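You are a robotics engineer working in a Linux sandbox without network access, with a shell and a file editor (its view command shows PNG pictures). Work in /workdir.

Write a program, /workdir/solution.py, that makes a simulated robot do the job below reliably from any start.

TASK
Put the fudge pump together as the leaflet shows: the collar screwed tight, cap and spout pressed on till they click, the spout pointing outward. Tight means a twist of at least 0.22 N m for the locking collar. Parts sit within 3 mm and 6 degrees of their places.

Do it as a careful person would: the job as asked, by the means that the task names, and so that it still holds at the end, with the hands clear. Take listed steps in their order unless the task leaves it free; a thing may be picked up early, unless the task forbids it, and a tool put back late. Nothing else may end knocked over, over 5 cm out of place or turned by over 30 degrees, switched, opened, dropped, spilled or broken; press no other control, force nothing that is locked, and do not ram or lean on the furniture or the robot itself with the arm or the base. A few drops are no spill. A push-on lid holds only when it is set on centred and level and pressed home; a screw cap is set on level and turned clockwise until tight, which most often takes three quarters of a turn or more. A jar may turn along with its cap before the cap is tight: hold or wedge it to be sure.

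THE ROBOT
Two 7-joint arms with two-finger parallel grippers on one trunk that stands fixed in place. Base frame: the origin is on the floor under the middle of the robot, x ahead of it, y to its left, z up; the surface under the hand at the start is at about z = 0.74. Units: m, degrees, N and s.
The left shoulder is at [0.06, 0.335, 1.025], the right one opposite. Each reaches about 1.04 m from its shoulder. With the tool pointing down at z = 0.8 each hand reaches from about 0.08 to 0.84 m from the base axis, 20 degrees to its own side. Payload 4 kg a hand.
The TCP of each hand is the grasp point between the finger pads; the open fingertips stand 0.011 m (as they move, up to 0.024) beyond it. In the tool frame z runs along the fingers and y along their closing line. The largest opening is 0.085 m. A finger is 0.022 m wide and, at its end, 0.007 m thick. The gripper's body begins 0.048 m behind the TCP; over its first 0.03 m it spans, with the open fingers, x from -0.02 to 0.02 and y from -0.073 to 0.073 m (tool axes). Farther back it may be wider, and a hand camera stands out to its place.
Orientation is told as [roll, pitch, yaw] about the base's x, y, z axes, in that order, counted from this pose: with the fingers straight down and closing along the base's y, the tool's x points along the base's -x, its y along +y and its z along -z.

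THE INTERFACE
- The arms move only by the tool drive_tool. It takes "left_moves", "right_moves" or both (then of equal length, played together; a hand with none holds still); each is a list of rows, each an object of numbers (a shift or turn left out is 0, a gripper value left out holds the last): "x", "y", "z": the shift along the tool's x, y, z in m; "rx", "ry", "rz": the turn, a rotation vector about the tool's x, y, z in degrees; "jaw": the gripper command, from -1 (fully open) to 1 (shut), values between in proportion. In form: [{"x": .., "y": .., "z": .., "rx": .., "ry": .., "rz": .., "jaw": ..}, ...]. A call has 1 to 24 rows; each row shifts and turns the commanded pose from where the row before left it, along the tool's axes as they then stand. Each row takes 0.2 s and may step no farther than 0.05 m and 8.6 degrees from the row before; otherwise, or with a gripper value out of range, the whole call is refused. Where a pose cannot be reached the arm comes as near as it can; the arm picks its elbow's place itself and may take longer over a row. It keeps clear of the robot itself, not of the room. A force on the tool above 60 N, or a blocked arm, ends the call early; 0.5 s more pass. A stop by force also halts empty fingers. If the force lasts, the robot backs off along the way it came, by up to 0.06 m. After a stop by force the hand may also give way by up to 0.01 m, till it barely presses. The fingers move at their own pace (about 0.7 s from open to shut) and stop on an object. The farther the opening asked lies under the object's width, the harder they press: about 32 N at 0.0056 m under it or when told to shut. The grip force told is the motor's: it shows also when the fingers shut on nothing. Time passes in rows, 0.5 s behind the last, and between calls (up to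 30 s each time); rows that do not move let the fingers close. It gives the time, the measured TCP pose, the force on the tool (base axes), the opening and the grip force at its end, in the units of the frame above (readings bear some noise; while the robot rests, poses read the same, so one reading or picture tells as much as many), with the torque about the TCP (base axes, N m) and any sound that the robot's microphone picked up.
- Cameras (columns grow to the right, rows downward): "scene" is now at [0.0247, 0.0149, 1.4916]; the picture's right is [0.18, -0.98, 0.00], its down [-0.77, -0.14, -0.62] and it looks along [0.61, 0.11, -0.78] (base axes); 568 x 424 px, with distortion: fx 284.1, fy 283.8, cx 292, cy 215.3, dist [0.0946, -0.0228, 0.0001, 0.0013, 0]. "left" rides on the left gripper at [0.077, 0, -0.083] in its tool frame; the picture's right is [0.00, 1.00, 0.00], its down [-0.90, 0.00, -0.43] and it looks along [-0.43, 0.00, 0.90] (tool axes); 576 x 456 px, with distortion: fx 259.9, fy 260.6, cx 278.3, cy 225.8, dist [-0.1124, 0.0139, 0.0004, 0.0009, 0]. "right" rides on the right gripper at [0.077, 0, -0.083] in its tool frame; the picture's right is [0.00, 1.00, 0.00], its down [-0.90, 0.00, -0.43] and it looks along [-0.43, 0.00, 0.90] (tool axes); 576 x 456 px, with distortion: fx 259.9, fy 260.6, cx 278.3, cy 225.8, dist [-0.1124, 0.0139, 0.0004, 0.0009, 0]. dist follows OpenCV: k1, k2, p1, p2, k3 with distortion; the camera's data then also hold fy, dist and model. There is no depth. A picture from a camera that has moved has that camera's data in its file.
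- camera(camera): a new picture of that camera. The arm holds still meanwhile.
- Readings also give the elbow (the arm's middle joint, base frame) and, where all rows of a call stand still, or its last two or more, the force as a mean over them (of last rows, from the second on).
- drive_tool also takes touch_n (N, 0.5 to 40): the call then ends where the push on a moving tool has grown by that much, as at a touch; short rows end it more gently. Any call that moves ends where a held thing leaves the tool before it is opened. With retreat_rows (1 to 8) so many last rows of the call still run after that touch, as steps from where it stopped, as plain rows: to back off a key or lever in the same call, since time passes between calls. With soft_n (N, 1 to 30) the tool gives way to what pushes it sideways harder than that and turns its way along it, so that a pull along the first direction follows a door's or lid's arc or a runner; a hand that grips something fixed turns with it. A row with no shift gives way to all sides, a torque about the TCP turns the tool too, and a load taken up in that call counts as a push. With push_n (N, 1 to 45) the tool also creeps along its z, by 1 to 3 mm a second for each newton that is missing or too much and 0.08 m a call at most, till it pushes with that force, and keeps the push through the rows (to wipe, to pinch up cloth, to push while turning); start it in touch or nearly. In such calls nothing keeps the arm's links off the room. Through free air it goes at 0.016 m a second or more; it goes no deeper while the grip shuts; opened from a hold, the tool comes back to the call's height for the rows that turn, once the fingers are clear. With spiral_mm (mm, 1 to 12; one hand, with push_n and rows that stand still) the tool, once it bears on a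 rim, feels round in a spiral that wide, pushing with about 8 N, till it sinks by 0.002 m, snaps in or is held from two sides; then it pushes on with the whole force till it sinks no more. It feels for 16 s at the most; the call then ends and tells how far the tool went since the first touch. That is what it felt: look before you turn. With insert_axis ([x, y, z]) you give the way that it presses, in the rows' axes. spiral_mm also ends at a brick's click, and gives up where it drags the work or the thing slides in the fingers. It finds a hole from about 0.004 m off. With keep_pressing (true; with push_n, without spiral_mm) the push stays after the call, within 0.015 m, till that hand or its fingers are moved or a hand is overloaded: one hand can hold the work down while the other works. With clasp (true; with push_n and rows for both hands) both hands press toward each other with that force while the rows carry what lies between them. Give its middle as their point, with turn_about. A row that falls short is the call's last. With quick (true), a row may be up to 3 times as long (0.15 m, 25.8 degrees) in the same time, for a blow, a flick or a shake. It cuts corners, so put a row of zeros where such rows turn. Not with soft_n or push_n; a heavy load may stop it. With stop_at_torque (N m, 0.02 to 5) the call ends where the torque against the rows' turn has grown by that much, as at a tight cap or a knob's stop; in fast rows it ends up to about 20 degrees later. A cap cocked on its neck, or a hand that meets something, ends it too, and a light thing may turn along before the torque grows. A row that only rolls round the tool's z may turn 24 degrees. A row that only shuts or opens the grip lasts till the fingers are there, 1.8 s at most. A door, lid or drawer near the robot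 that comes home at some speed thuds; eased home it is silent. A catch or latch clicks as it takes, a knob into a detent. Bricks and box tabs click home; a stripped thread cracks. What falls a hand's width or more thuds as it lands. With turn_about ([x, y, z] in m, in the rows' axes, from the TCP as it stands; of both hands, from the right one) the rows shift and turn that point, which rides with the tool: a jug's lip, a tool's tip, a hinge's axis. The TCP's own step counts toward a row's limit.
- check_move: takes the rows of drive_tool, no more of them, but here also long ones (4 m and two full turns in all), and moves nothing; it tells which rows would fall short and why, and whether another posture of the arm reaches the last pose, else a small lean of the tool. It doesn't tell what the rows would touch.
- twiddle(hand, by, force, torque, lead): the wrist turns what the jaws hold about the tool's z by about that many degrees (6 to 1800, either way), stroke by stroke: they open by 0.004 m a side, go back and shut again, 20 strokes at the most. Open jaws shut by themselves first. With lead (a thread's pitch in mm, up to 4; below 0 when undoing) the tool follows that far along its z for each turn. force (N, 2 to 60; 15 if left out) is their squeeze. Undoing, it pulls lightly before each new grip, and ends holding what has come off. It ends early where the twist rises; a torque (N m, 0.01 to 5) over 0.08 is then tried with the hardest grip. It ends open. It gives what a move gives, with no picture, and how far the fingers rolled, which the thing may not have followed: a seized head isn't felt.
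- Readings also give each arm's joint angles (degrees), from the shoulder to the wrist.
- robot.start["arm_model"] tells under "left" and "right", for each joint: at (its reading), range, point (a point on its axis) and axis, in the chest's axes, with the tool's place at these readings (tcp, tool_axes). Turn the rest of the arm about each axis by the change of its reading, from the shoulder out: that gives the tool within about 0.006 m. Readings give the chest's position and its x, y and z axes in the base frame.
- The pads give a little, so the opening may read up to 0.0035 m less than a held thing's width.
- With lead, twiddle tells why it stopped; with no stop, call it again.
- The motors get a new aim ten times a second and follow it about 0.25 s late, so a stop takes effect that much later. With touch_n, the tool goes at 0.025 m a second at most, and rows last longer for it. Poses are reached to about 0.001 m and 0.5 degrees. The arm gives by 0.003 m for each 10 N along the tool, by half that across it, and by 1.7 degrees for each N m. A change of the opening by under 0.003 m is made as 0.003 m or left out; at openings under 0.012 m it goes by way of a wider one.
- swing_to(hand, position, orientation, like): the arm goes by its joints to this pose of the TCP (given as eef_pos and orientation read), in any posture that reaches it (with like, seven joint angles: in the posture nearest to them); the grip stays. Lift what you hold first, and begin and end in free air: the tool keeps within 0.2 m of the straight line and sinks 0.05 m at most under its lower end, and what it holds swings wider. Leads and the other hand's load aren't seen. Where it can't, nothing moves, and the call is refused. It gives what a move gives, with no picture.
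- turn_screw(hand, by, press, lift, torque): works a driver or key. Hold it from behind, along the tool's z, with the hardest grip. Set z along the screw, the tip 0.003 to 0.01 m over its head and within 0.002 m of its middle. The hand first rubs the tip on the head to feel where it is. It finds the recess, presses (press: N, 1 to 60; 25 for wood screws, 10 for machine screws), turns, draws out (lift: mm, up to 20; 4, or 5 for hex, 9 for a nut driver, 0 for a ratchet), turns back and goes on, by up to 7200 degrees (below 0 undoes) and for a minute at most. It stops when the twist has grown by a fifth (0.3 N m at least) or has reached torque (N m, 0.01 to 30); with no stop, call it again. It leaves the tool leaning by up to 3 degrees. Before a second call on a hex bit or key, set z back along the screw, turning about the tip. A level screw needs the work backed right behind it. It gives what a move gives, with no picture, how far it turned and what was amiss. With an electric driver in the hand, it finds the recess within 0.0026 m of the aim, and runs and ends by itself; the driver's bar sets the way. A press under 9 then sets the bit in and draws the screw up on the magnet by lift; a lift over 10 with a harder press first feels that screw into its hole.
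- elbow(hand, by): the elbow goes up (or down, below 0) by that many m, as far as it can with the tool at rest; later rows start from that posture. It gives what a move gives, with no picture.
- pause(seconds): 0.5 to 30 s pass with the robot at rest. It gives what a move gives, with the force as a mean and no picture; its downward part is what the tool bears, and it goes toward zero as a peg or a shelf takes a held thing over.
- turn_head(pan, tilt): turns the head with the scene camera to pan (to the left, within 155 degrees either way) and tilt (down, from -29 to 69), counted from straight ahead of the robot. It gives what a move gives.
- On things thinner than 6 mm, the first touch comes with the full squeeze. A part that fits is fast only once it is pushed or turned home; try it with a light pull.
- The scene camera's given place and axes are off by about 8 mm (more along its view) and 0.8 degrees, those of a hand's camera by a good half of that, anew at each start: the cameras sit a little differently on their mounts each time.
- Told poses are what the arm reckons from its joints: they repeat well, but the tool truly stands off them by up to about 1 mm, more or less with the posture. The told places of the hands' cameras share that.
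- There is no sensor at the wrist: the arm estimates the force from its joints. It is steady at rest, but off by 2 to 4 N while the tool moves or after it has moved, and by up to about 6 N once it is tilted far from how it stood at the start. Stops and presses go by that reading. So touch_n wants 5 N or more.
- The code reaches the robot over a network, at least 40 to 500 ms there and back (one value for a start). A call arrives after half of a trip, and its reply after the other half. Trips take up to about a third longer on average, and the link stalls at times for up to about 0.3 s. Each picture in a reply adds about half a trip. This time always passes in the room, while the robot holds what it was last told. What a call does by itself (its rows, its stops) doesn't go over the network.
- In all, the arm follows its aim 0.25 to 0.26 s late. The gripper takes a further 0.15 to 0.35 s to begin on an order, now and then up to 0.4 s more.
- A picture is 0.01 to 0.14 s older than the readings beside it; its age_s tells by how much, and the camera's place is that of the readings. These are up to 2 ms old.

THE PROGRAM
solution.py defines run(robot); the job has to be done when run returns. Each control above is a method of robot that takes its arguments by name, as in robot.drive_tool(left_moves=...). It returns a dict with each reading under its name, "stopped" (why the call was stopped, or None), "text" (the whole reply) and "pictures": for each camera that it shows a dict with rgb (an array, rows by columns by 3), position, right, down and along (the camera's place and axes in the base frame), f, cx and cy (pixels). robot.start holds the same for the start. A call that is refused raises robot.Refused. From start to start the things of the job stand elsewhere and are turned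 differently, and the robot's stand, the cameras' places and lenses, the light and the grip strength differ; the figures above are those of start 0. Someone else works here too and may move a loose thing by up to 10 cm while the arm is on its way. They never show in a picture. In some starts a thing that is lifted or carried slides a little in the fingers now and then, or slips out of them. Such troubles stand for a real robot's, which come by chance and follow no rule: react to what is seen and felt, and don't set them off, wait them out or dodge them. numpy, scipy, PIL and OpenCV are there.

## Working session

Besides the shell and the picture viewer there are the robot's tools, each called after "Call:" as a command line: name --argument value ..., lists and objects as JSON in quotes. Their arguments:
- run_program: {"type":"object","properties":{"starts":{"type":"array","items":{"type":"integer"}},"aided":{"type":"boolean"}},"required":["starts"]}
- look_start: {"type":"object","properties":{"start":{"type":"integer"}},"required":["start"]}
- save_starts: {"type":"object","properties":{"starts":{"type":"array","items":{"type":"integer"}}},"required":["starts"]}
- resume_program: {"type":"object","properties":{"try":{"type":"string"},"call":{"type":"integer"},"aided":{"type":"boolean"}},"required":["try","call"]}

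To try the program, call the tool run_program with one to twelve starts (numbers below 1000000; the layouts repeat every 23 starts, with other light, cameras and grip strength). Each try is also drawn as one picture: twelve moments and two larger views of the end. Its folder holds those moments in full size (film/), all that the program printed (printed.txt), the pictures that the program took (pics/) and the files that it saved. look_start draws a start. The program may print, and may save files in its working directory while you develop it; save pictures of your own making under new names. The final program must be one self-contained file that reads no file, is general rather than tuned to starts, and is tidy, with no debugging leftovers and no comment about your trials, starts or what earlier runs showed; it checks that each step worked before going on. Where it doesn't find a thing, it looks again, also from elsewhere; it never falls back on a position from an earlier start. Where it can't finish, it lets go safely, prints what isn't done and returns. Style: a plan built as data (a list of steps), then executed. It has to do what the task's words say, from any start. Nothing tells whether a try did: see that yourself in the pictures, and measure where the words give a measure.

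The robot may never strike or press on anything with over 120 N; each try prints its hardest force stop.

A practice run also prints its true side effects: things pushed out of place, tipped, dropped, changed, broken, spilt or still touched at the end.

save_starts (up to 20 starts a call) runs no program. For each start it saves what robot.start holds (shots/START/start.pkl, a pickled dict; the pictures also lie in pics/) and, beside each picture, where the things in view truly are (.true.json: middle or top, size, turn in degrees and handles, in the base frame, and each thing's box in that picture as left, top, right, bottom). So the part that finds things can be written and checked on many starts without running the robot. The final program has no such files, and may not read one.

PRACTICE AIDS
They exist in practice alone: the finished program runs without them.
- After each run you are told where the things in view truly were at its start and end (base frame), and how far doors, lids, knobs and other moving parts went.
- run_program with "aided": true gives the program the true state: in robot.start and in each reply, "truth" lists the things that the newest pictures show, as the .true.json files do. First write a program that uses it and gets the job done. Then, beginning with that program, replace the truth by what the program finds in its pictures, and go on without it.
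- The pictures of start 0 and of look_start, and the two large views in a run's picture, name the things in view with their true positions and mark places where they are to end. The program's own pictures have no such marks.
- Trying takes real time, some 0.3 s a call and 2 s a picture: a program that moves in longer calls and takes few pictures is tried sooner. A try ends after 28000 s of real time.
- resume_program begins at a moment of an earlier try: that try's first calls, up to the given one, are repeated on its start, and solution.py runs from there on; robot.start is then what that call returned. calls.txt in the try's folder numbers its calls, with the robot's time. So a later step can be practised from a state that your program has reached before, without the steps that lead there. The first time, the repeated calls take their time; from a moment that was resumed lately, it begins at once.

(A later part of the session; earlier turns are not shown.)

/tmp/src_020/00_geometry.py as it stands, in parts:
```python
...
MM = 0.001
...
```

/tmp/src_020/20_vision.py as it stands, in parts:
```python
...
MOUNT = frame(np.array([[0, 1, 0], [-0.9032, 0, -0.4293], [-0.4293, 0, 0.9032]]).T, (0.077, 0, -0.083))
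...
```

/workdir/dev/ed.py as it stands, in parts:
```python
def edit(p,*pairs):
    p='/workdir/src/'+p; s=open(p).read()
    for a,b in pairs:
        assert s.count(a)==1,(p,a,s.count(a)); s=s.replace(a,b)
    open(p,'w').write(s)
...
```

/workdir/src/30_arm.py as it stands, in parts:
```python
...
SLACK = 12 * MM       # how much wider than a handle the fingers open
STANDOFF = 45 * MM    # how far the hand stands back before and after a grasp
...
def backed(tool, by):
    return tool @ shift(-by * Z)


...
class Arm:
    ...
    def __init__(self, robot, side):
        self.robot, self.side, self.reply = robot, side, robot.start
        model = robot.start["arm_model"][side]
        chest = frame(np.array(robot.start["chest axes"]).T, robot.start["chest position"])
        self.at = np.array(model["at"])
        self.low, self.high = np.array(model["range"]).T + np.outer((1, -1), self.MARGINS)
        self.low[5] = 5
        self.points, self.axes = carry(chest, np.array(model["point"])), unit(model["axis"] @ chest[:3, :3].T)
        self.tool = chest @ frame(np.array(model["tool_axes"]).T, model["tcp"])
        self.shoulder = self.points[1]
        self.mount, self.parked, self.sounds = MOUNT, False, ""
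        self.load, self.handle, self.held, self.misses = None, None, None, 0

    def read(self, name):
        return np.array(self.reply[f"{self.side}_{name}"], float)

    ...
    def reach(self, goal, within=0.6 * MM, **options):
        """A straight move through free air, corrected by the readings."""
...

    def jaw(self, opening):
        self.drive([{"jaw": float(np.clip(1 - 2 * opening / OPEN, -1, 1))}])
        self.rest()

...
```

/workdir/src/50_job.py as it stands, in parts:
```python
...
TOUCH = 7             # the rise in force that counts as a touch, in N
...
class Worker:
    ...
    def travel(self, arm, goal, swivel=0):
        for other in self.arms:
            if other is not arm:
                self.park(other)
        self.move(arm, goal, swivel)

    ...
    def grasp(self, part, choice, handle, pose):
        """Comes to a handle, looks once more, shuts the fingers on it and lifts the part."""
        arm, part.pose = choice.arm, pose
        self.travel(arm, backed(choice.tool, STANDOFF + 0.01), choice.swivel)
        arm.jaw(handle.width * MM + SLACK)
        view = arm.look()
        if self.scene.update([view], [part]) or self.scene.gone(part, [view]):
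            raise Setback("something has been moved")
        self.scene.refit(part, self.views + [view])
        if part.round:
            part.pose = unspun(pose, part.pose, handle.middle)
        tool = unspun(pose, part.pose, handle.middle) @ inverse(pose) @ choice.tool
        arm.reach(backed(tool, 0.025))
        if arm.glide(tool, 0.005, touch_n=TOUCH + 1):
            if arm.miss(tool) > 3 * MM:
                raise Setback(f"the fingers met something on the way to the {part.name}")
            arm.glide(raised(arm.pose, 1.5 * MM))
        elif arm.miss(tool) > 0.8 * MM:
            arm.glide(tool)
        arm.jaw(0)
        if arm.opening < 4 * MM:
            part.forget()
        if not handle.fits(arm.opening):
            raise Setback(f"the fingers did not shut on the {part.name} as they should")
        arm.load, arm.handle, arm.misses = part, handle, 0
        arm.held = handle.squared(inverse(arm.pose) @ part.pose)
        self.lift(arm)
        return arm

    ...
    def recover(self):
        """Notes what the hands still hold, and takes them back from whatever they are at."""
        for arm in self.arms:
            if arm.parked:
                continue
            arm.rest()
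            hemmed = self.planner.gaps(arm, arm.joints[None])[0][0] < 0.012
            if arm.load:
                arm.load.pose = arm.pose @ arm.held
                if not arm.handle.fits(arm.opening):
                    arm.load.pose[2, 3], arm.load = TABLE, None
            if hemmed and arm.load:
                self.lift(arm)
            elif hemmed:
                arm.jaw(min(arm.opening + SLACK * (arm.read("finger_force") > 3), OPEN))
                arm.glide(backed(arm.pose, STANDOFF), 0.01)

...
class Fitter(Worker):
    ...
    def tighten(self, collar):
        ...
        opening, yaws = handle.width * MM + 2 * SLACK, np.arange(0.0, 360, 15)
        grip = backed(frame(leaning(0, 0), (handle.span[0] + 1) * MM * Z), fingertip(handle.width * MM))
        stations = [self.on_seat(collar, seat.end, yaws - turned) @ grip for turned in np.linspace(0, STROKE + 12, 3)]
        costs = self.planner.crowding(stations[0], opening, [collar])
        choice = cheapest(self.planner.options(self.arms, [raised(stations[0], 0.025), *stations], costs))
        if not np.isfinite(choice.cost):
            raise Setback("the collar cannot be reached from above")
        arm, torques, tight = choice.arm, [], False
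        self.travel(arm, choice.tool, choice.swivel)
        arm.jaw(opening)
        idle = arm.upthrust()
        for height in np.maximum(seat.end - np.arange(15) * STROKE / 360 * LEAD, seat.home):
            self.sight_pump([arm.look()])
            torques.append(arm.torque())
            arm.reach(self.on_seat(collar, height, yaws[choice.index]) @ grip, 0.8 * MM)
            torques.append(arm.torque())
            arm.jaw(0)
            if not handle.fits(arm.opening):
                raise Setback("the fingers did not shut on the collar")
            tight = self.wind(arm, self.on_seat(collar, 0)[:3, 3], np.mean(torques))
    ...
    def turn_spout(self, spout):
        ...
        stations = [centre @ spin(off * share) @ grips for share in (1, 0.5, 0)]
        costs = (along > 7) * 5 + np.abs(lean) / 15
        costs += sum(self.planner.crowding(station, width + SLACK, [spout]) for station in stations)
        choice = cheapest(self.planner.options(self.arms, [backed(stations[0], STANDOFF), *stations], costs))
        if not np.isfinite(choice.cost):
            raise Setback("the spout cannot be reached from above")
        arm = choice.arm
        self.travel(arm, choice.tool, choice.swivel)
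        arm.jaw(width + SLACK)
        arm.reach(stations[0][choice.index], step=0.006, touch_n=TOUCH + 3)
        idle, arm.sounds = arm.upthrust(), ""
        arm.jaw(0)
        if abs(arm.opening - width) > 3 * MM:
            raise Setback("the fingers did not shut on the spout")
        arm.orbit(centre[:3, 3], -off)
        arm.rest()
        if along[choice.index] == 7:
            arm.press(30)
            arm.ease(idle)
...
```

```bash
cd /workdir; cat src/60_plan.py dev/devtail.py dev/build.py dev/load.py dev/ed.py dev/tr.sh dev/par.sh; ls dev; ls
```

```text
# ---------------------------------------------------------------- the plan

LARGE_VALVE = Seat(BARREL, 15, (NECK_TOP,), NECK_TOP + 1, drops=True, sure=1.1), Shape().ball(9)
SMALL_VALVE = Seat(TUBE, 94, (TUBE_TOP,), TUBE_TOP + 1, drops=True, sure=1.45), Shape().ball(7)


def inventory():
    """The things on the table, in the order in which they are searched for: the plainest to see first."""
    ring = dict(shape=RING, anchor=(0, 0, 7), tilts=(30, 90), sure=0.3, flips=True,
                handles=(Handle(25.7, (0, 14), (1.5, 3, 5), 35, (0, 180, 90)),))
    ball = dict(shape=BALL, anchor=(0, 0, 8), grid=2.5, sure=0.6, seat=LARGE_VALVE[0],
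                handles=(Handle(15.8, (6, 9), (1.5, 3, 4.5), 0),))
    return [
        Thing("leaflet", LEAFLET, (20, 0, 40), rolls=120, grid=6, facing=30),
        Thing("small board", SMALL_BOARD, (0, 0, 8), rolls=60, grid=7),
        Thing("large board", LARGE_BOARD, (0, 0, 8), rolls=60, grid=7),
        Thing("body", BODY, (BARREL, 0, NECK_TOP), rolls=24, grid=5),
        Thing("cover", COVER, (-54.5, 0, 12), (9,), rolls=36, grid=5, round=False,
              seat=Seat(BARREL + 6.5, 100, (ROD_TOP, NECK_TOP), feel=False, yaws=(0,)),
              handles=(Handle(14.8, (3, 19), (4.3, 7), 6, foot=(-54.5, 0, 0),
                              bearings=(0, 20, -20, 40, -40, 180, 160, -160, 140, -140)),)),
        Thing("first ring", seat=Seat(BARREL, 138, (ROD_TOP,)), **ring),
        Thing("second ring", seat=Seat(BARREL, 152, (ROD_TOP,)), **ring),
        Thing("cap", CAP, (0, 0, 23), (70, 180), sure=0.3, seat=Seat(BARREL, 176, (ROD_TOP,), click=16),
              handles=(Handle(37.1, (18, 28), (10, 13), 35, (0, 70)), Handle(22.6, (0, 17), (-6, -9), None, (70,)))),
        Thing("collar", COLLAR, (0, 0, 25), (10, 110, 180), grid=4, seat=Seat(BARREL, 104, (ROD_TOP,), 110, play=1.2),
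              handles=(Handle(39.2, (20, 34), (21, 23), 35, (0, 90)), Handle(53.2, (0, 19), (2, -6), None, (0, 90)))),
        Thing("plunger", PLUNGER, (0, 0, 9), (96,), seat=Seat(BARREL, 72, (NECK_TOP,)),
              handles=(Handle(11.5, (70, 116), (75, 92), 5, (0, 96)), Handle(11.5, (20, 70), (24, 40), None, (0, 96)),
                       Handle(33.8, (0, 18), (-2, 2), None, (96,)))),
        Thing("spout", SPOUT, (0, 0, 10), (98, -98), rolls=45, round=False,
              seat=Seat(TUBE, 104, (TUBE_TOP,), 105.5, sure=0.25, yaws=tuple(range(-105, 106, 15)), yaw_cost=0.01),
              handles=(Handle(28.8, (1, 21), (3, 6), 82, (100,)), Handle(11.9, (22, 50), (25,), 82, (100,)),
                       Handle(11.9, (10, 42), (12, 18), None, (90,), foot=(0, 0, 61.6), pitch=87.7))),
        Thing("spring", SPRING, (0, 0, 25), (90,), rolls=3, sure=0.28, flips=True,
              seat=Seat(BARREL, 22, (NECK_TOP,), 91, drops=True, sure=0.4),
              handles=(Handle(33.1, (25, 50), (30, 34), 35, (0, 180, 90)),)),
        Thing("first ball", **ball),
        Thing("second ball", **ball),
    ]


# The leaflet's steps: what is to be done, with which part, and by which actions.
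PLAN = [
    ("find the parts", None, ("take_stock",)),
    ("drop one valve ball in", "first ball", ("take", "gauge", "put", "accept")),
    ("drop the other valve ball in", "second ball", ("take", "gauge", "put", "accept")),
    ("put the spring in", "spring", ("take", "put", "accept")),
    ("put the plunger in", "plunger", ("take", "put", "accept")),
    ("make room round the pump", None, ("make_room",)),
    ("put the cover on", "cover", ("take", "put", "accept")),
    ("screw the collar on tight", "collar", ("take", "put", "tighten", "accept")),
    ("put the first ring on", "first ring", ("take", "put", "accept")),
    ("put the second ring on", "second ring", ("take", "put", "accept")),
    ("press the cap on", "cap", ("take", "put", "accept")),
    ("press the spout on, pointing outward", "spout", ("take", "put", "click_outward", "accept")),
]
LAST_STEP = ("take the hands away", None, ("stand_clear",))


def attempt(fitter, step, tries=6):
    """Carries a step out, trying again after setbacks; tells whether it is done."""
    what, name, actions = step
    for count in range(tries):
        try:
            fitter.planner.whim = 0.7 * count
            fitter.recover()
            for action in actions:
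                getattr(fitter, action)(fitter.scene.named.get(name))
            return True
        except Setback as setback:
            print(f"{what}: {setback}")
    return False


def run(robot):
    fitter, steps = Fitter(robot, inventory()), list(PLAN)
    while steps and attempt(fitter, steps[0]):
        steps.pop(0)
    if not attempt(fitter, LAST_STEP, 3):
        print("The hands could not be taken away.")
    print("Not done: " + "; ".join(step[0] for step in steps) if steps else "The pump is put together.")


# ======== development only
import pickle as _pk, time as _tm
np.set_printoptions(precision=1, suppress=True, linewidth=250)
_LOG=[]; _TXT=open('trace.txt','w'); _ST={'step':'','truth':{},'n':0,'job':None}
def _say(*a):
    print(*a,file=_TXT,flush=True)
def _truth(r):
    for t in r.get('truth') or []: _ST['truth'][t['name']]=t
_call=Arm.call
def _c(self,control,**a):
    _ST['n']+=1
    try: s=_call(self,control,**a)
    except Setback as e: _ST['n']-=1; raise
    r=self.reply; h=self.side; m=a.get(h+'_moves'); ex={k:v for k,v in a.items() if k not in(h+'_moves','hand','position','orientation','like','seconds','insert_axis')}
    if 'push_n' in a and r.get('truth'): ex['T']=[(t['yaw'],t['centre'][2]) for t in r['truth'] if t['name'] in('locking collar','pump body')]
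    if s: s=s.replace(' hand)',')').replace('the force on the tool changed by as much as was asked','TOUCH').replace('the torque grew by the amount asked','TORQUE').split('; the comm')[0]
    if control!='pause' or r.get('heard'):
        _say(f"  {_ST['n']} t{r['time']:.0f} {h[0]} {control[:5]}",len(m) if m else '',('jaw' if m and 'jaw' in m[0] else ''),ex or '',self.pose[:3,3]*1000,'F',self.read('contact_force'),'Mz %.2f'%self.read('moment')[2],'w %.1f'%(self.opening*1000),(s or '')[:90],r.get('heard') or '',self.joints.round().astype(int) if control=='swing_to' else '')
    return s
Arm.call=_c
def _pic(self):
    self.rest(); _ST['n']+=1
    r=self.robot.camera(camera=self.side); p=r['pictures'][self.side]; _truth(r)
    q=dict(p); q['rgb']=cv2.imencode('.png',p['rgb'])[1]
    job=_ST['job']
    e=dict(n=_ST['n'],step=_ST['step'],side=self.side,pic=q,tool=self.pose,mount=self.mount,w=self.opening,truth=r.get('truth'),load=self.load and self.load.name,held=self.held,poses={t.name:None if t.pose is None else t.pose.copy() for t in job.scene.things})
    with open('looks.pkl','ab') as f: _pk.dump(e,f)
    _say(f"  {_ST['n']} picture"); return p
Arm.picture=_pic
_TN={'body':'pump body','cover':'pump cover','cap':'plunger cap','collar':'locking collar','plunger':'pump plunger','spout':'pump spout','spring':'pump spring','small board':'small drying board','large board':'large drying board'}
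def _err(th,pose=None):
    pose=th.pose if pose is None else pose
    ts=[t for t in _ST['last'] if t['name']==_TN.get(th.name) or ('ball' in th.name and 'ball' in t['name']) or (th.name.endswith(' ring') and 'portion' in t['name'])] if _ST.get('last') else []
    if pose is None or not ts: return 'at %s'%(None if pose is None else pose[:3,3]*1000)
    def d(t): return (carry(pose,np.array([(.024,0,.035) if 'spout' in t['name'] else (0,0,.008) if 'ball' in t['name'] else (0,0,t['size'][2]/2)]))[0]-t['centre'])*1000
    t=min(ts,key=lambda t:np.linalg.norm(d(t)))
    return f"err {d(t)} tilt {tilt(pose):.1f}/{t['tilt']}"+('' if th.round and th.name!='body' else f" yaw {wrapped(heading(pose[:3,0])-t['yaw']):.1f}")
_tr=_truth
def _truth(r):
    if r.get('truth'):
        keep=[t for t in _ST.get('last',[]) if t['name'] not in [u['name'] for u in r['truth']]]
        _ST['last']=r['truth']+keep
_cl=climbed
def climbed(*a,**k):
    r=_cl(*a,**k); _ST['score']=r[1].max(); return r
_se=searched
def searched(thing,views,area,floor):
    t=_tm.time(); p,s=_se(thing,views,area,floor); _say(f' searched {thing.name} {len(views)}v {np.ptp(area,axis=0)[0]:.2f} score {s.max(initial=0):.2f}',_err(thing,p[s.argmax()]) if len(p) else None,f'{_tm.time()-t:.1f}s'); return p,s
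def _wrap(cls,name,after):
    f=getattr(cls,name)
    def g(self,*a,**k):
        t=_tm.time(); r=f(self,*a,**k); x=after(self,r,*a,**k)
        if x: _say(' '+name,x,f'{_tm.time()-t:.1f}s' if cls is Planner else '')
        return r
    setattr(cls,name,g)
_wrap(Scene,'refit',lambda s,r,th,v:f'{th.name} {_err(th)}')
_wrap(Scene,'gone',lambda s,r,th,v:r and th.name)
_wrap(Fitter,'sight_load',lambda s,r,arm,v:f'{arm.load.name} {_err(arm.load)} like {likeness(arm.load.shape,arm.load.pose[None],[v],1.)[0]:.2f} held {arm.held[:3,3]*1000} {np.degrees(np.arctan2(arm.held[0,2],-arm.held[2,2])):.1f}')
_wrap(Fitter,'rod_offset',lambda s,r,v:f"{r*1000} {_err(s.scene.named['plunger'],shift(r/2)@s.pump.pose@shift((-.012,0,.072)))}")
_wrap(Fitter,'sight_seat',lambda s,r,p:f'{p.name} score {_ST["score"]:.2f} '+('None' if r is None else f'dz {r[0]*1000:.1f} yaw {r[1]:.1f} {_err(p)}'))
_wrap(Fitter,'wind',lambda s,r,arm,ax,idle:f'{r} idle {idle:.2f}')
_wrap(Arm,'above',lambda s,r,t:f'{r*1000:.1f}')
_wrap(Planner,'picking',lambda s,r,p,aside=False:f'{p.name} aside={aside} NONE' if not r else f'{p.name} aside={aside} {r[0].arm.side} cost {r[0].cost:.1f} swivel {r[0].swivel} w {r[1].width} lean {np.degrees(np.arctan2((inverse(r[0].tool)@r[2])[0,2],-(inverse(r[0].tool)@r[2])[2,2])):.0f} bearing {heading(r[0].tool[:3,0]+r[0].tool[:3,2]):.0f}')
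_att=attempt
def attempt(job,step,tries=6):
    _ST['job']=job; _ST['step']=step[0]; _say('==',step[0],_ST['n'])
    with open('states.pkl','ab') as f: _pk.dump(dict(n=_ST['n'],step=step[0],poses={t.name:t.pose for t in job.scene.things},mounts=[a.mount for a in job.arms],parked=[a.parked for a in job.arms],seats={t.name:t.seat is SMALL_VALVE[0] for t in job.scene.named.values()}),f)
    if STOP and step[0].startswith(STOP): raise SystemExit
    return _att(job,step,min(tries,TRIES))
_init=Setback.__init__
def _si(self,m): _say(' SETBACK',m[:200]); _init(self,m)
Setback.__init__=_si
_run=run
def run(robot):
    try:
        if RESUME: return _resume(robot)
        _run(robot)
    except SystemExit: pass
def _resume(robot):
    job,steps=Fitter(robot,inventory()),list(PLAN); st=RESUME; _ST['n']=st['n']
    while steps[0][0]!=st['step']:
        w,p,a=steps.pop(0)
        if p:
            part=job.scene.named[p]; job.scene.things.remove(part)
            if not part.seat.drops: job.pump.shape=job.pump.shape.plus(part.shape,part.seat.local(part.seat.home))
    for t in job.scene.things: t.pose=None if st['poses'][t.name] is None else np.array(st['poses'][t.name])
    for a,m,p in zip(job.arms,st['mounts'],st['parked']): a.mount=np.array(m); a.parked=p
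    while steps and attempt(job,steps[0]): steps.pop(0)
    attempt(job,LAST_STEP,3); print('left',len(steps))
import glob,sys,pickle,numpy as np
# build.py [final] | [STOP=..] [TRIES=..] [RESUME=run:step-prefix]
s='\n\n\n'.join(open(f).read().strip('\n') for f in sorted(glob.glob('/workdir/src/*.py')))+'\n'
o=dict(a.split('=',1) for a in sys.argv[1:] if '=' in a)
def stream(f):
    with open(f,'rb') as h:
        while True:
            try: yield pickle.load(h)
            except EOFError: return
if 'final' not in sys.argv:
    R=None
    if 'RESUME' in o:
        run,pre=o['RESUME'].split(':'); R=[x for x in stream(f'/workdir/runs/{run}/states.pkl') if x['step'].startswith(pre)][0]
        R['poses']={k:None if v is None else v.tolist() for k,v in R['poses'].items()}; R['mounts']=[m.tolist() for m in R['mounts']]; print('resume at call',R['n'])
    s+=open('/workdir/dev/devtail.py').read()+f"\nSTOP={o.get('STOP','')!r}\nTRIES={o.get('TRIES',6)}\nRESUME={R!r}\n"
open('/workdir/solution.py','w').write(s); compile(s,'solution.py','exec'); print(s.count('\n'),'lines')
import glob,pickle,time,sys
for f in sorted(glob.glob('/workdir/src/*.py')): exec(compile(open(f).read(),f,'exec'))
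np.set_printoptions(precision=2,suppress=True,linewidth=200)
sys.path.insert(0,'/workdir/dev')
from mont import mont
def rpy2R(o): return Rotation.from_euler('xyz',o,degrees=True).as_matrix()@np.diag([-1.,1,-1])
def logviews(run,start,mode='eef'):
    L=[e for e in pickle.load(open(f'/workdir/runs/{run}/log.pkl','rb')) if e[1]!='scene']
    M={}
    for h in('left','right'):
        ps=[e[2] for e in L if e[1]==h and e[4][h+'_gripper_width']>.0845]
        if len(ps)<3: ps=[pickle.load(open(f'/workdir/shots/{start}/start.pkl','rb'))['pictures'][h]]
        M[h]=calibrated_mount(ps[:8])
    out=[]
    for n,c,p,t,r in L:
        T=frame(rpy2R(r[c+'_orientation']),r[c+'_eef_pos']) if mode=='eef' else frame(np.c_[p['right'],p['down'],p['along']],p['position'])@inverse(MOUNT)
        v=View(p,T,M[c],r[c+'_gripper_width']); v.rgb=p['rgb']; v.truth=t or []; v.side=c; v.w=r[c+'_gripper_width']; out.append(v)
    return out,M
def draw(v,items,X0=None,half=.05,size=420,mask=False):
    im=np.ascontiguousarray(v.rgb[...,::-1]).copy()
    if mask: im[~v.free]=im[~v.free]*.7+np.array([60,0,60])
    if X0 is None: c=v.rgb.shape[1]/2+.5j*v.rgb.shape[0]; s=size/v.rgb.shape[1]; wh=(size,int(v.rgb.shape[0]*s))
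    else:
        l=carry(inverse(v.pose),np.array([X0])); c=v.lens.pixels(l)[0]; s=size/2/(half/l[0,2]*260); wh=(size,size)
    o=wh[0]/2+.5j*wh[1]
    im=cv2.warpAffine(im,np.array([[-s,0,o.real+s*c.real],[0,-s,o.imag+s*c.imag]]),wh,flags=cv2.INTER_CUBIC)
    for sh,pose in items:
        rel=inverse(v.pose)@pose; P,_=sh.outline(inverse(rel)[:3,3]); q=v.lens.pixels(carry(rel,P)); q=q[v.at(~v.hand,q)]
        for u in o-s*(q-c): cv2.circle(im,(int(u.real*8),int(u.imag*8)),9,(0,0,255),-1,cv2.LINE_AA,3)
    return im
NAMES={'large valve ball':'BALL','small valve ball':'BALL','pump spring':'SPRING','pump plunger':'PLUNGER','pump cover':'COVER','portion ring':'RING','locking collar':'COLLAR','plunger cap':'CAP','pump spout':'SPOUT','pump body':'BODY','fudge pump leaflet':'LEAFLET','large drying board':'LARGE_BOARD','small drying board':'SMALL_BOARD'}
def tcentre(t):
    return np.array({'pump spout':(.024,0,.035)}.get(t['name'],(0,0,t['size'][2]/2)))
def tposes(t):
    """candidate poses from a truth entry"""
    c=tcentre(t)
    if t['name']=='fudge pump leaflet':
        R=turn(Z,t['yaw']+90); return frame(R,np.r_[t['centre'][:2],TABLE]-R@(.0965,0,0))[None]
    if t['tilt']<1 or 'ball' in t['name']: R=turn(Z,t['yaw'])[None]
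    else:
        R=np.array([turn(turn(Z,a)@X,t['tilt'])@turn(Z,b) for a in range(0,360,6) for b in (range(0,360,6) if t['name'] in('pump spout','pump cover') else [0])])
        if t['name'] in('pump spout','pump cover'): R=R[np.abs(wrapped(heading(R[:,:,0])-t['yaw']))<6]
    return frame(R,np.array(t['centre'])-R@c)
def tfit(t,views):
    sh=globals()[NAMES[t['name']]]; P=tposes(t)
    p=P[np.argmax(likeness(sh,P,views,1.5))] if len(P)>1 else P[0]
    return sh,p
def fscore(sh,pose,views,blur=1.):
    tot=n=0
    for v in views:
        if not hasattr(v,'ev'): v.ev={}
        k=(sh.colour,blur)
        if k not in v.ev: v.ev[k]=v.evidence(sh.colour,blur)
        rel=inverse(v.pose)@pose; P,T=sh.outline(inverse(rel)[:3,3]); px,nm=v.lens.edges(carry(rel,P),T@rel[:3,:3].T)
        f=sampled(v.ev[k],px[None])[0]; n2=nm*nm
        tot+=(f[:,0]*n2.real+f[:,1]*n2.imag).sum(); n+=f[:,3].sum()
    return tot/(n+1)
def near(V,c,n):
    c=np.array(c)
    d=[np.linalg.norm(v.pose[:3,3]-c) if v.at(~v.hand,v.lens.pixels(carry(inverse(v.pose),c[None])))[0] and carry(inverse(v.pose),c[None])[0,2]>.03 else 9 for v in V]
    return [V[i] for i in np.argsort(d)[:n] if d[i]<9]
def stream(f):
    with open(f,'rb') as h:
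        while True:
            try: yield pickle.load(h)
            except EOFError: return
def looks(run):
    L=list(stream(f'/workdir/runs/{run}/looks.pkl'))
    for e in L: e['pic']['rgb']=cv2.imdecode(e['pic']['rgb'],1)
    return L
def mkview(e,mount=None):
    v=View(e['pic'],e['tool'],e['mount'] if mount is None else mount,e['w']); v.rgb=e['pic']['rgb']; v.truth=e['truth'] or []; v.side=e['side']; v.e=e; return v
def surveyviews(L):
    M={h:calibrated_mount([e['pic'] for e in L[:12] if e['side']==h]) for h in('left','right')}
    return [mkview(e,M[e['side']]) for e in L[:12]],M
def rss():
    return [int(re.search(k+r':\s+(\d+)',s).group(1))//1024 for k in('VmRSS','VmHWM')]
TN={'body':'pump body','cover':'pump cover','cap':'plunger cap','collar':'locking collar','plunger':'pump plunger','spout':'pump spout','spring':'pump spring','small board':'small drying board','large board':'large drying board'}
def alltruth(L):
    out=[]
    for e in L[::-1]:
        for t in e['truth'] or []:
            if not any(u['name']==t['name'] and (t['name']!='portion ring' or np.linalg.norm(np.subtract(u['centre'],t['centre']))<.01) for u in out): out.append(t)
    return out
def err(th,T,pose=None):
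    pose=th.pose if pose is None else pose
    ts=[t for t in T if t['name']==TN.get(th.name) or ('ball' in th.name and 'ball' in t['name']) or (th.name.endswith(' ring') and 'portion' in t['name'])]
    if pose is None or not ts: return None
    def d(t): return (carry(pose,np.array([(.024,0,.035) if 'spout' in t['name'] else (0,0,.008) if 'ball' in t['name'] else (0,0,t['size'][2]/2)]))[0]-t['centre'])*1000
    t=min(ts,key=lambda t:np.linalg.norm(d(t)))
    return np.r_[d(t),tilt(pose),t['tilt'],wrapped(heading(pose[:3,0])-t['yaw'])]
def edit(p,*pairs):
    p='/workdir/src/'+p; s=open(p).read()
    for a,b in pairs:
        assert s.count(a)==1,(p,a,s.count(a)); s=s.replace(a,b)
    open(p,'w').write(s)
def between(p,a,b,new):
    p='/workdir/src/'+p; s=open(p).read(); i=s.index(a); j=s.index(b,i) if b else len(s); open(p,'w').write(s[:i]+new+s[j:])
#!/bin/bash
# tr.sh run step [width]: the trace of one step
awk -v p="== $2" 'index($0,"== ")==1{on=index($0,p)==1} on' /workdir/runs/$1/trace.txt | sed -E 's/ +/ /g; s/\[ /[/g; s/ \]/]/g; s/ Mz [-0-9.]+//' | cut -c1-${3:-150}
#!/bin/bash
# par.sh script args... : runs the script on halves of the args in two processes
export OMP_NUM_THREADS=1; s=$1; shift; A=("$@"); n=${#A[@]}; h=$(( (n+1)/2 ))
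PIC=a python $s ${A[@]:0:$h} > /tmp/par1.txt 2>&1 &
PIC=b python $s ${A[@]:$h} > /tmp/par2.txt 2>&1; wait; cat /tmp/par1.txt /tmp/par2.txt
b1.py
build.py
c1.py
c2.py
c3.py
c4.py
c5.py
c6.py
crop.py
devtail.py
e1.py
e10.py
e2.py
e3.py
e4.py
e5.py
e6.py
e7.py
e8.py
e9.py
ed.py
grip.pkl
gripcal.py
h1.py
h2.py
h3.py
kin.py
lib0.py
lib1.py
load.py
m1.py
m2.py
m3.py
meas.py
mem.py
mont.py
n1.py
p1.py
p2.py
p3.py
par.sh
poses
probe_swing.py
s1.py
s2.py
s3.py
sp1.py
sumr.py
sw1.py
top.py
tr.sh
v1.py
dev
dump.py
pics
runs
shots
solution.py
src
start0
```

```bash
cd /workdir; cat > /tmp/e.py <<'EOF'
exec(open('/workdir/dev/ed.py').read())
edit('50_job.py',
("""        self.travel(arm, backed(choice.tool, STANDOFF + 0.01), choice.swivel)
        arm.jaw(handle.width * MM + SLACK)
""","""        arm.jaw(handle.width * MM + SLACK)
        self.travel(arm, backed(choice.tool, STANDOFF + 0.01), choice.swivel)
"""),
("        arm.reach(backed(tool, 0.025))\n","        arm.reach(backed(tool, 0.025), touch_n=TOUCH + 3)\n"),
("""        self.travel(arm, choice.tool, choice.swivel)
        arm.jaw(opening)
""","""        arm.jaw(opening)
        self.travel(arm, choice.tool, choice.swivel)
"""),
("""        self.travel(arm, choice.tool, choice.swivel)
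        arm.jaw(width + SLACK)
""","""        arm.jaw(width + SLACK)
        self.travel(arm, choice.tool, choice.swivel)
"""),
("""arm.opening + SLACK * (arm.read("finger_force") > 3)""","""arm.opening + SLACK * arm.shut"""),
)
edit('30_arm.py',
("        self.mount, self.parked, self.sounds = MOUNT, False, \"\"\n","        self.mount, self.parked, self.shut, self.sounds = MOUNT, False, False, \"\"\n"),
("""    def jaw(self, opening):
""","""    def jaw(self, opening):
        self.shut = opening == 0
"""))
EOF
python /tmp/e.py; ls runs | tail -30; cat dev/p1.py; cat dev/n1.py; cat dev/s3.py; nproc; free -g
```

```text
019_start14
019_start15
019_start16
019_start17
019_start18
019_start19
019_start20
019_start21
019_start22
020_start1
020_start10
020_start19
021_start23
021_start27
021_start30
021_start35
021_start39
021_start42
021_start44
021_start45
022_start35
023_start35
024_start48
024_start49
024_start51
024_start52
024_start54
024_start55
024_start57
024_start59
exec(open('/workdir/dev/load.py').read())
class R:
    class Refused(Exception): pass
def setarm(arm,joints,w=None):
    T=arm.forward(joints[None])[0][0]; h=arm.side
    arm.reply=dict(arm.reply); arm.reply.update({h+'_joint angles':joints,h+'_eef_pos':T[:3,3],h+'_orientation':Rotation.from_matrix(T[:3,:3]@arm.DOWN).as_euler('xyz',degrees=True)})
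    if w is not None: arm.reply[h+'_gripper_width']=w
def go(job,arm,goal,swivel,tag):
    try: way=job.planner.route(arm,goal,swivel)
    except Setback as e: print('    ROUTE FAIL',tag,e); way=[arm.solve(goal[None],swivel)[0][0]]
    d=np.abs(np.diff(np.r_[[arm.joints],way],axis=0)).max(1).sum(); setarm(arm,way[-1]); return d
def jump(arm,goal,swivel,w=None): setarm(arm,arm.solve(goal[None],swivel)[0][0],w)
def desc(c,handle,pose):
    h=inverse(c.tool)@pose
    return f'{c.arm.side[0]} c{c.cost:.1f} sw{c.swivel} w{handle.width} lean {np.degrees(np.arctan2(h[0,2],-h[2,2])):.0f} brg {heading(c.tool[:3,0]+c.tool[:3,2]):.0f} tilt {180-tilt(c.tool):.0f}'
def mk(n):
    r=R(); r.start=pickle.load(open(f'/workdir/shots/{n}/start.pkl','rb')); job=Fitter(r,inventory()); P=pickle.load(open(f'/workdir/dev/poses/{n}.pkl','rb'))
    for t in job.scene.things: t.pose=P['poses'][t.name]
    return job
def transfer(job,part,f,goalf,tag):
    pl=job.planner; c,handle,part.pose=f; arm=c.arm; tl=tilt(part.pose)
    deg=go(job,arm,backed(c.tool,STANDOFF+.01),c.swivel,'pre '+part.name); jump(arm,raised(c.tool,.03),c.swivel,handle.width*MM)
    arm.load,arm.handle,arm.held=part,handle,inverse(c.tool)@part.pose
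    goal=goalf(part,handle,arm.held); p=pl.placing(arm,part,handle,arm.held,goal)
    if tag or c.cost+p.cost>(6 if tl>60 and part.name!='spout' else 4): print('  ',part.name,tag,desc(*f),f'ptilt {tl:.0f} | place c{p.cost:.1f} sw{p.swivel} brg {heading(p.tool[:3,0]+p.tool[:3,2]):.0f}',(goal.poses[p.index][:3,3],tilt(goal.poses[p.index]).round()) if tag else '')
    deg+=go(job,arm,stood_back(raised(goal.poses[p.index],goal.rise)@inverse(arm.held)),p.swivel,'carry '+part.name)
    part.pose=goal.poses[p.index]; arm.load=None; jump(arm,backed(part.pose@inverse(arm.held),STANDOFF),p.swivel,handle.width*MM+SLACK)
    return deg
def views(job,point,skip,n,st=False):
    vs=job.planner.viewpoints(point,skip,n,st)
    if len(vs)<n or max(v.cost for v in vs)>4.5: print('    VIEWS',skip[0].name,[round(v.cost,1) for v in vs])
    return sum(go(job,v.arm,v.tool,v.swivel,'view '+skip[0].name) for v in vs)
def aside(job,part):
    f=job.planner.picking(part,True)
    if not f: print('  ',part.name,'CANNOT',part.place,tilt(part.pose)); return False
    transfer(job,part,f,job.planner.table_goal,'VIA'); return True
def whole(job):
    pl=job.planner; t0=time.time(); deg=0
    for what,name,actions in PLAN[1:]:
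        if not name:
            job.inspect=lambda p:None; job.move_aside=lambda p:aside(job,p); job.make_room(); continue
        part=job.scene.named[name]
        if 'other' in what: part.seat=SMALL_VALVE[0]
        seat=part.seat
        for rounds in range(4):
            deg+=views(job,part.place,[part],3); f=pl.picking(part)
            if f: deg+=transfer(job,part,f,pl.seat_goal,''); break
            if not aside(job,part): break
        if 'tighten' in actions:
            handle=part.handles[0]; opening, yaws = handle.width * MM + 6 * MM, np.arange(0.0, 360, 15); stroke=120
            grip = backed(frame(leaning(0, 0), (handle.span[0] + 1) * MM * Z), fingertip(opening))
            stations = [job.on_seat(part, seat.end, yaws - turned) @ grip for turned in (0, stroke / 2, stroke)]
            costs = pl.crowding(stations[0], opening, [part])
            c = cheapest(pl.options(job.arms, [raised(stations[0], 0.025), *stations], costs))
            if c.cost>2: print('  tighten',c.cost,np.isfinite(costs).sum())
        if name=='spout' and f:
            centre=job.on_seat(part,seat.end); off=wrapped(heading(part.pose[:3,0])-heading(centre[:3,0]))
            along, side, lean = np.array(list(product((7, 20, 32), (0, 180), (0, 15, 30, -15)))).T
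            grips = backed(frame(leaning(side, lean), np.c_[along, 0 * along, 0 * along + 57] * MM), 0.013)
            for o in (off,0):
                stations = [centre @ spin(o * share) @ grips for share in (1, 0.5, 0)]
                costs = (along > 7) * 5 + np.abs(lean) / 15+sum(pl.crowding(station, .012 + SLACK, [part]) for station in stations)
                c = cheapest(pl.options(job.arms, [backed(stations[0], STANDOFF), *stations], costs))
                print(f'   turn {o:.0f} c{c.cost:.1f}',c.arm and c.arm.side,along[c.index],side[c.index],lean[c.index],end='')
            print()
        part.pose=job.on_seat(part,seat.home); deg+=views(job,part.place,[part,job.pump],1 if seat.drops else 3,seat.drops)
        if not seat.drops: job.pump.shape=job.pump.shape.plus(part.shape,seat.local(seat.home))
        job.scene.things.remove(part)
    print(f'  {time.time()-t0:.0f}s deg {deg:.0f}',rss(),flush=True)
if __name__=='__main__':
  for n in sys.argv[1:]:
    job=mk(n); print('LAYOUT',n,job.pump.pose[:2,3]); whole(job)
exec(open('/workdir/dev/load.py').read())
def score(part,seat,pump_shape,pump_pose,views):
    home=pump_pose@seat.local(seat.home); views=[v.exclude([]) for v in views]
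    shape = part.shape if seat.drops else part.shape.plus(pump_shape, inverse(seat.local(seat.home)), False)
    rises, yaws = (0,) if seat.drops else (0, 3, 6, 9), (0,) if part.round else range(0, 360, 6)
    starts = np.array([raised(home, rise * MM) @ spin(yaw) for rise in rises for yaw in yaws])
    starts = starts[np.argsort(-likeness(shape, starts, views, 2))[:4]]
    sigmas = (0.7, 0.7, 0 if seat.drops else 1.5, 0, 0, 0 if part.round else 3)
    fits, scores = climbed(shape, starts, views, sigmas, np.repeat([2, 1.4, 1], 3), np.zeros(3))
    return scores.max(),(fits[scores.argmax()]-home)[2,3]*1000
inv={t.name:t for t in inventory()}
order=[('large',inv['first ball'],LARGE_VALVE[0]),('small',inv['first ball'],SMALL_VALVE[0])]+[(n,inv[n],inv[n].seat) for n in('spring','plunger','cover','collar','first ring','second ring','cap','spout')]
ims=[]
for run in sys.argv[1:]:
    L=looks(run); shape=BODY
    for k,step in enumerate([p for p in PLAN if p[1]]):
        es=[e for e in L if e['step']==step[0]]
        if not es or not any(e['load'] for e in es): continue
        part=inv[step[1]]; es=es[-1:] if part.seat.drops else es[-3:]
        if es[-1]['load']: continue
        V=[mkview(e) for e in es]; pp=es[-1]['poses']['body']; out=[]; sh=shape
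        for j,(n,p,s) in enumerate(order):
            if j<3 and k<3 or j in(k,k+1) or j==9 and k>4:
                if j==k+1 and not part.seat.drops: sh=shape.plus(part.shape,part.seat.local(part.seat.home))
                out.append('%s %.2f (%.1f)'%(n,*score(p,s,sh,pp,V)))
        if part.seat.drops: ims.append(draw(V[0],[],pp[:3,3]+.1*Z,.06,260))
        if not part.seat.drops: shape=shape.plus(part.shape,part.seat.local(part.seat.home))
        print(run,step[1],'->',' | '.join(out))
ims+=[ims[0]*0]*(-len(ims)%3)
cv2.imwrite('/workdir/pics/n1.png',np.vstack([np.hstack(ims[i:i+3]) for i in range(0,len(ims),3)]))
exec(open('/workdir/dev/load.py').read())
name='spring'
for run in sys.argv[1:]:
    L=looks(run); V,M=surveyviews(L); S=Scene(inventory()); T=alltruth(L)
    P=pickle.load(open(f'/workdir/dev/poses/{int(run.split("start")[1])%23}.pkl','rb'))['poses']; th=S.named[name]
    for t in S.things:
        if t is th: break
        t.pose=P[t.name]
    ps,sc=searched(th,S.only(th,V),S.AREA,lambda p:S.floor(p,[th])); sc=sc-[60*max(S.overlap(th,p)-1.5*MM,0) for p in ps]
    es=np.array([err(th,T,p) for p in ps]); good=np.linalg.norm(es[:,:3],axis=1)<15
    k=sc.argmax(); print(run,f'good {sc[good].max(initial=0):.2f} bad {sc[~good].max(initial=0):.2f}',es[k].round(1)[:5],flush=True)
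2
               total        used        free      shared  buff/cache   available
Mem:               3           0           3           0           0           3
Swap:              0           0           0
```

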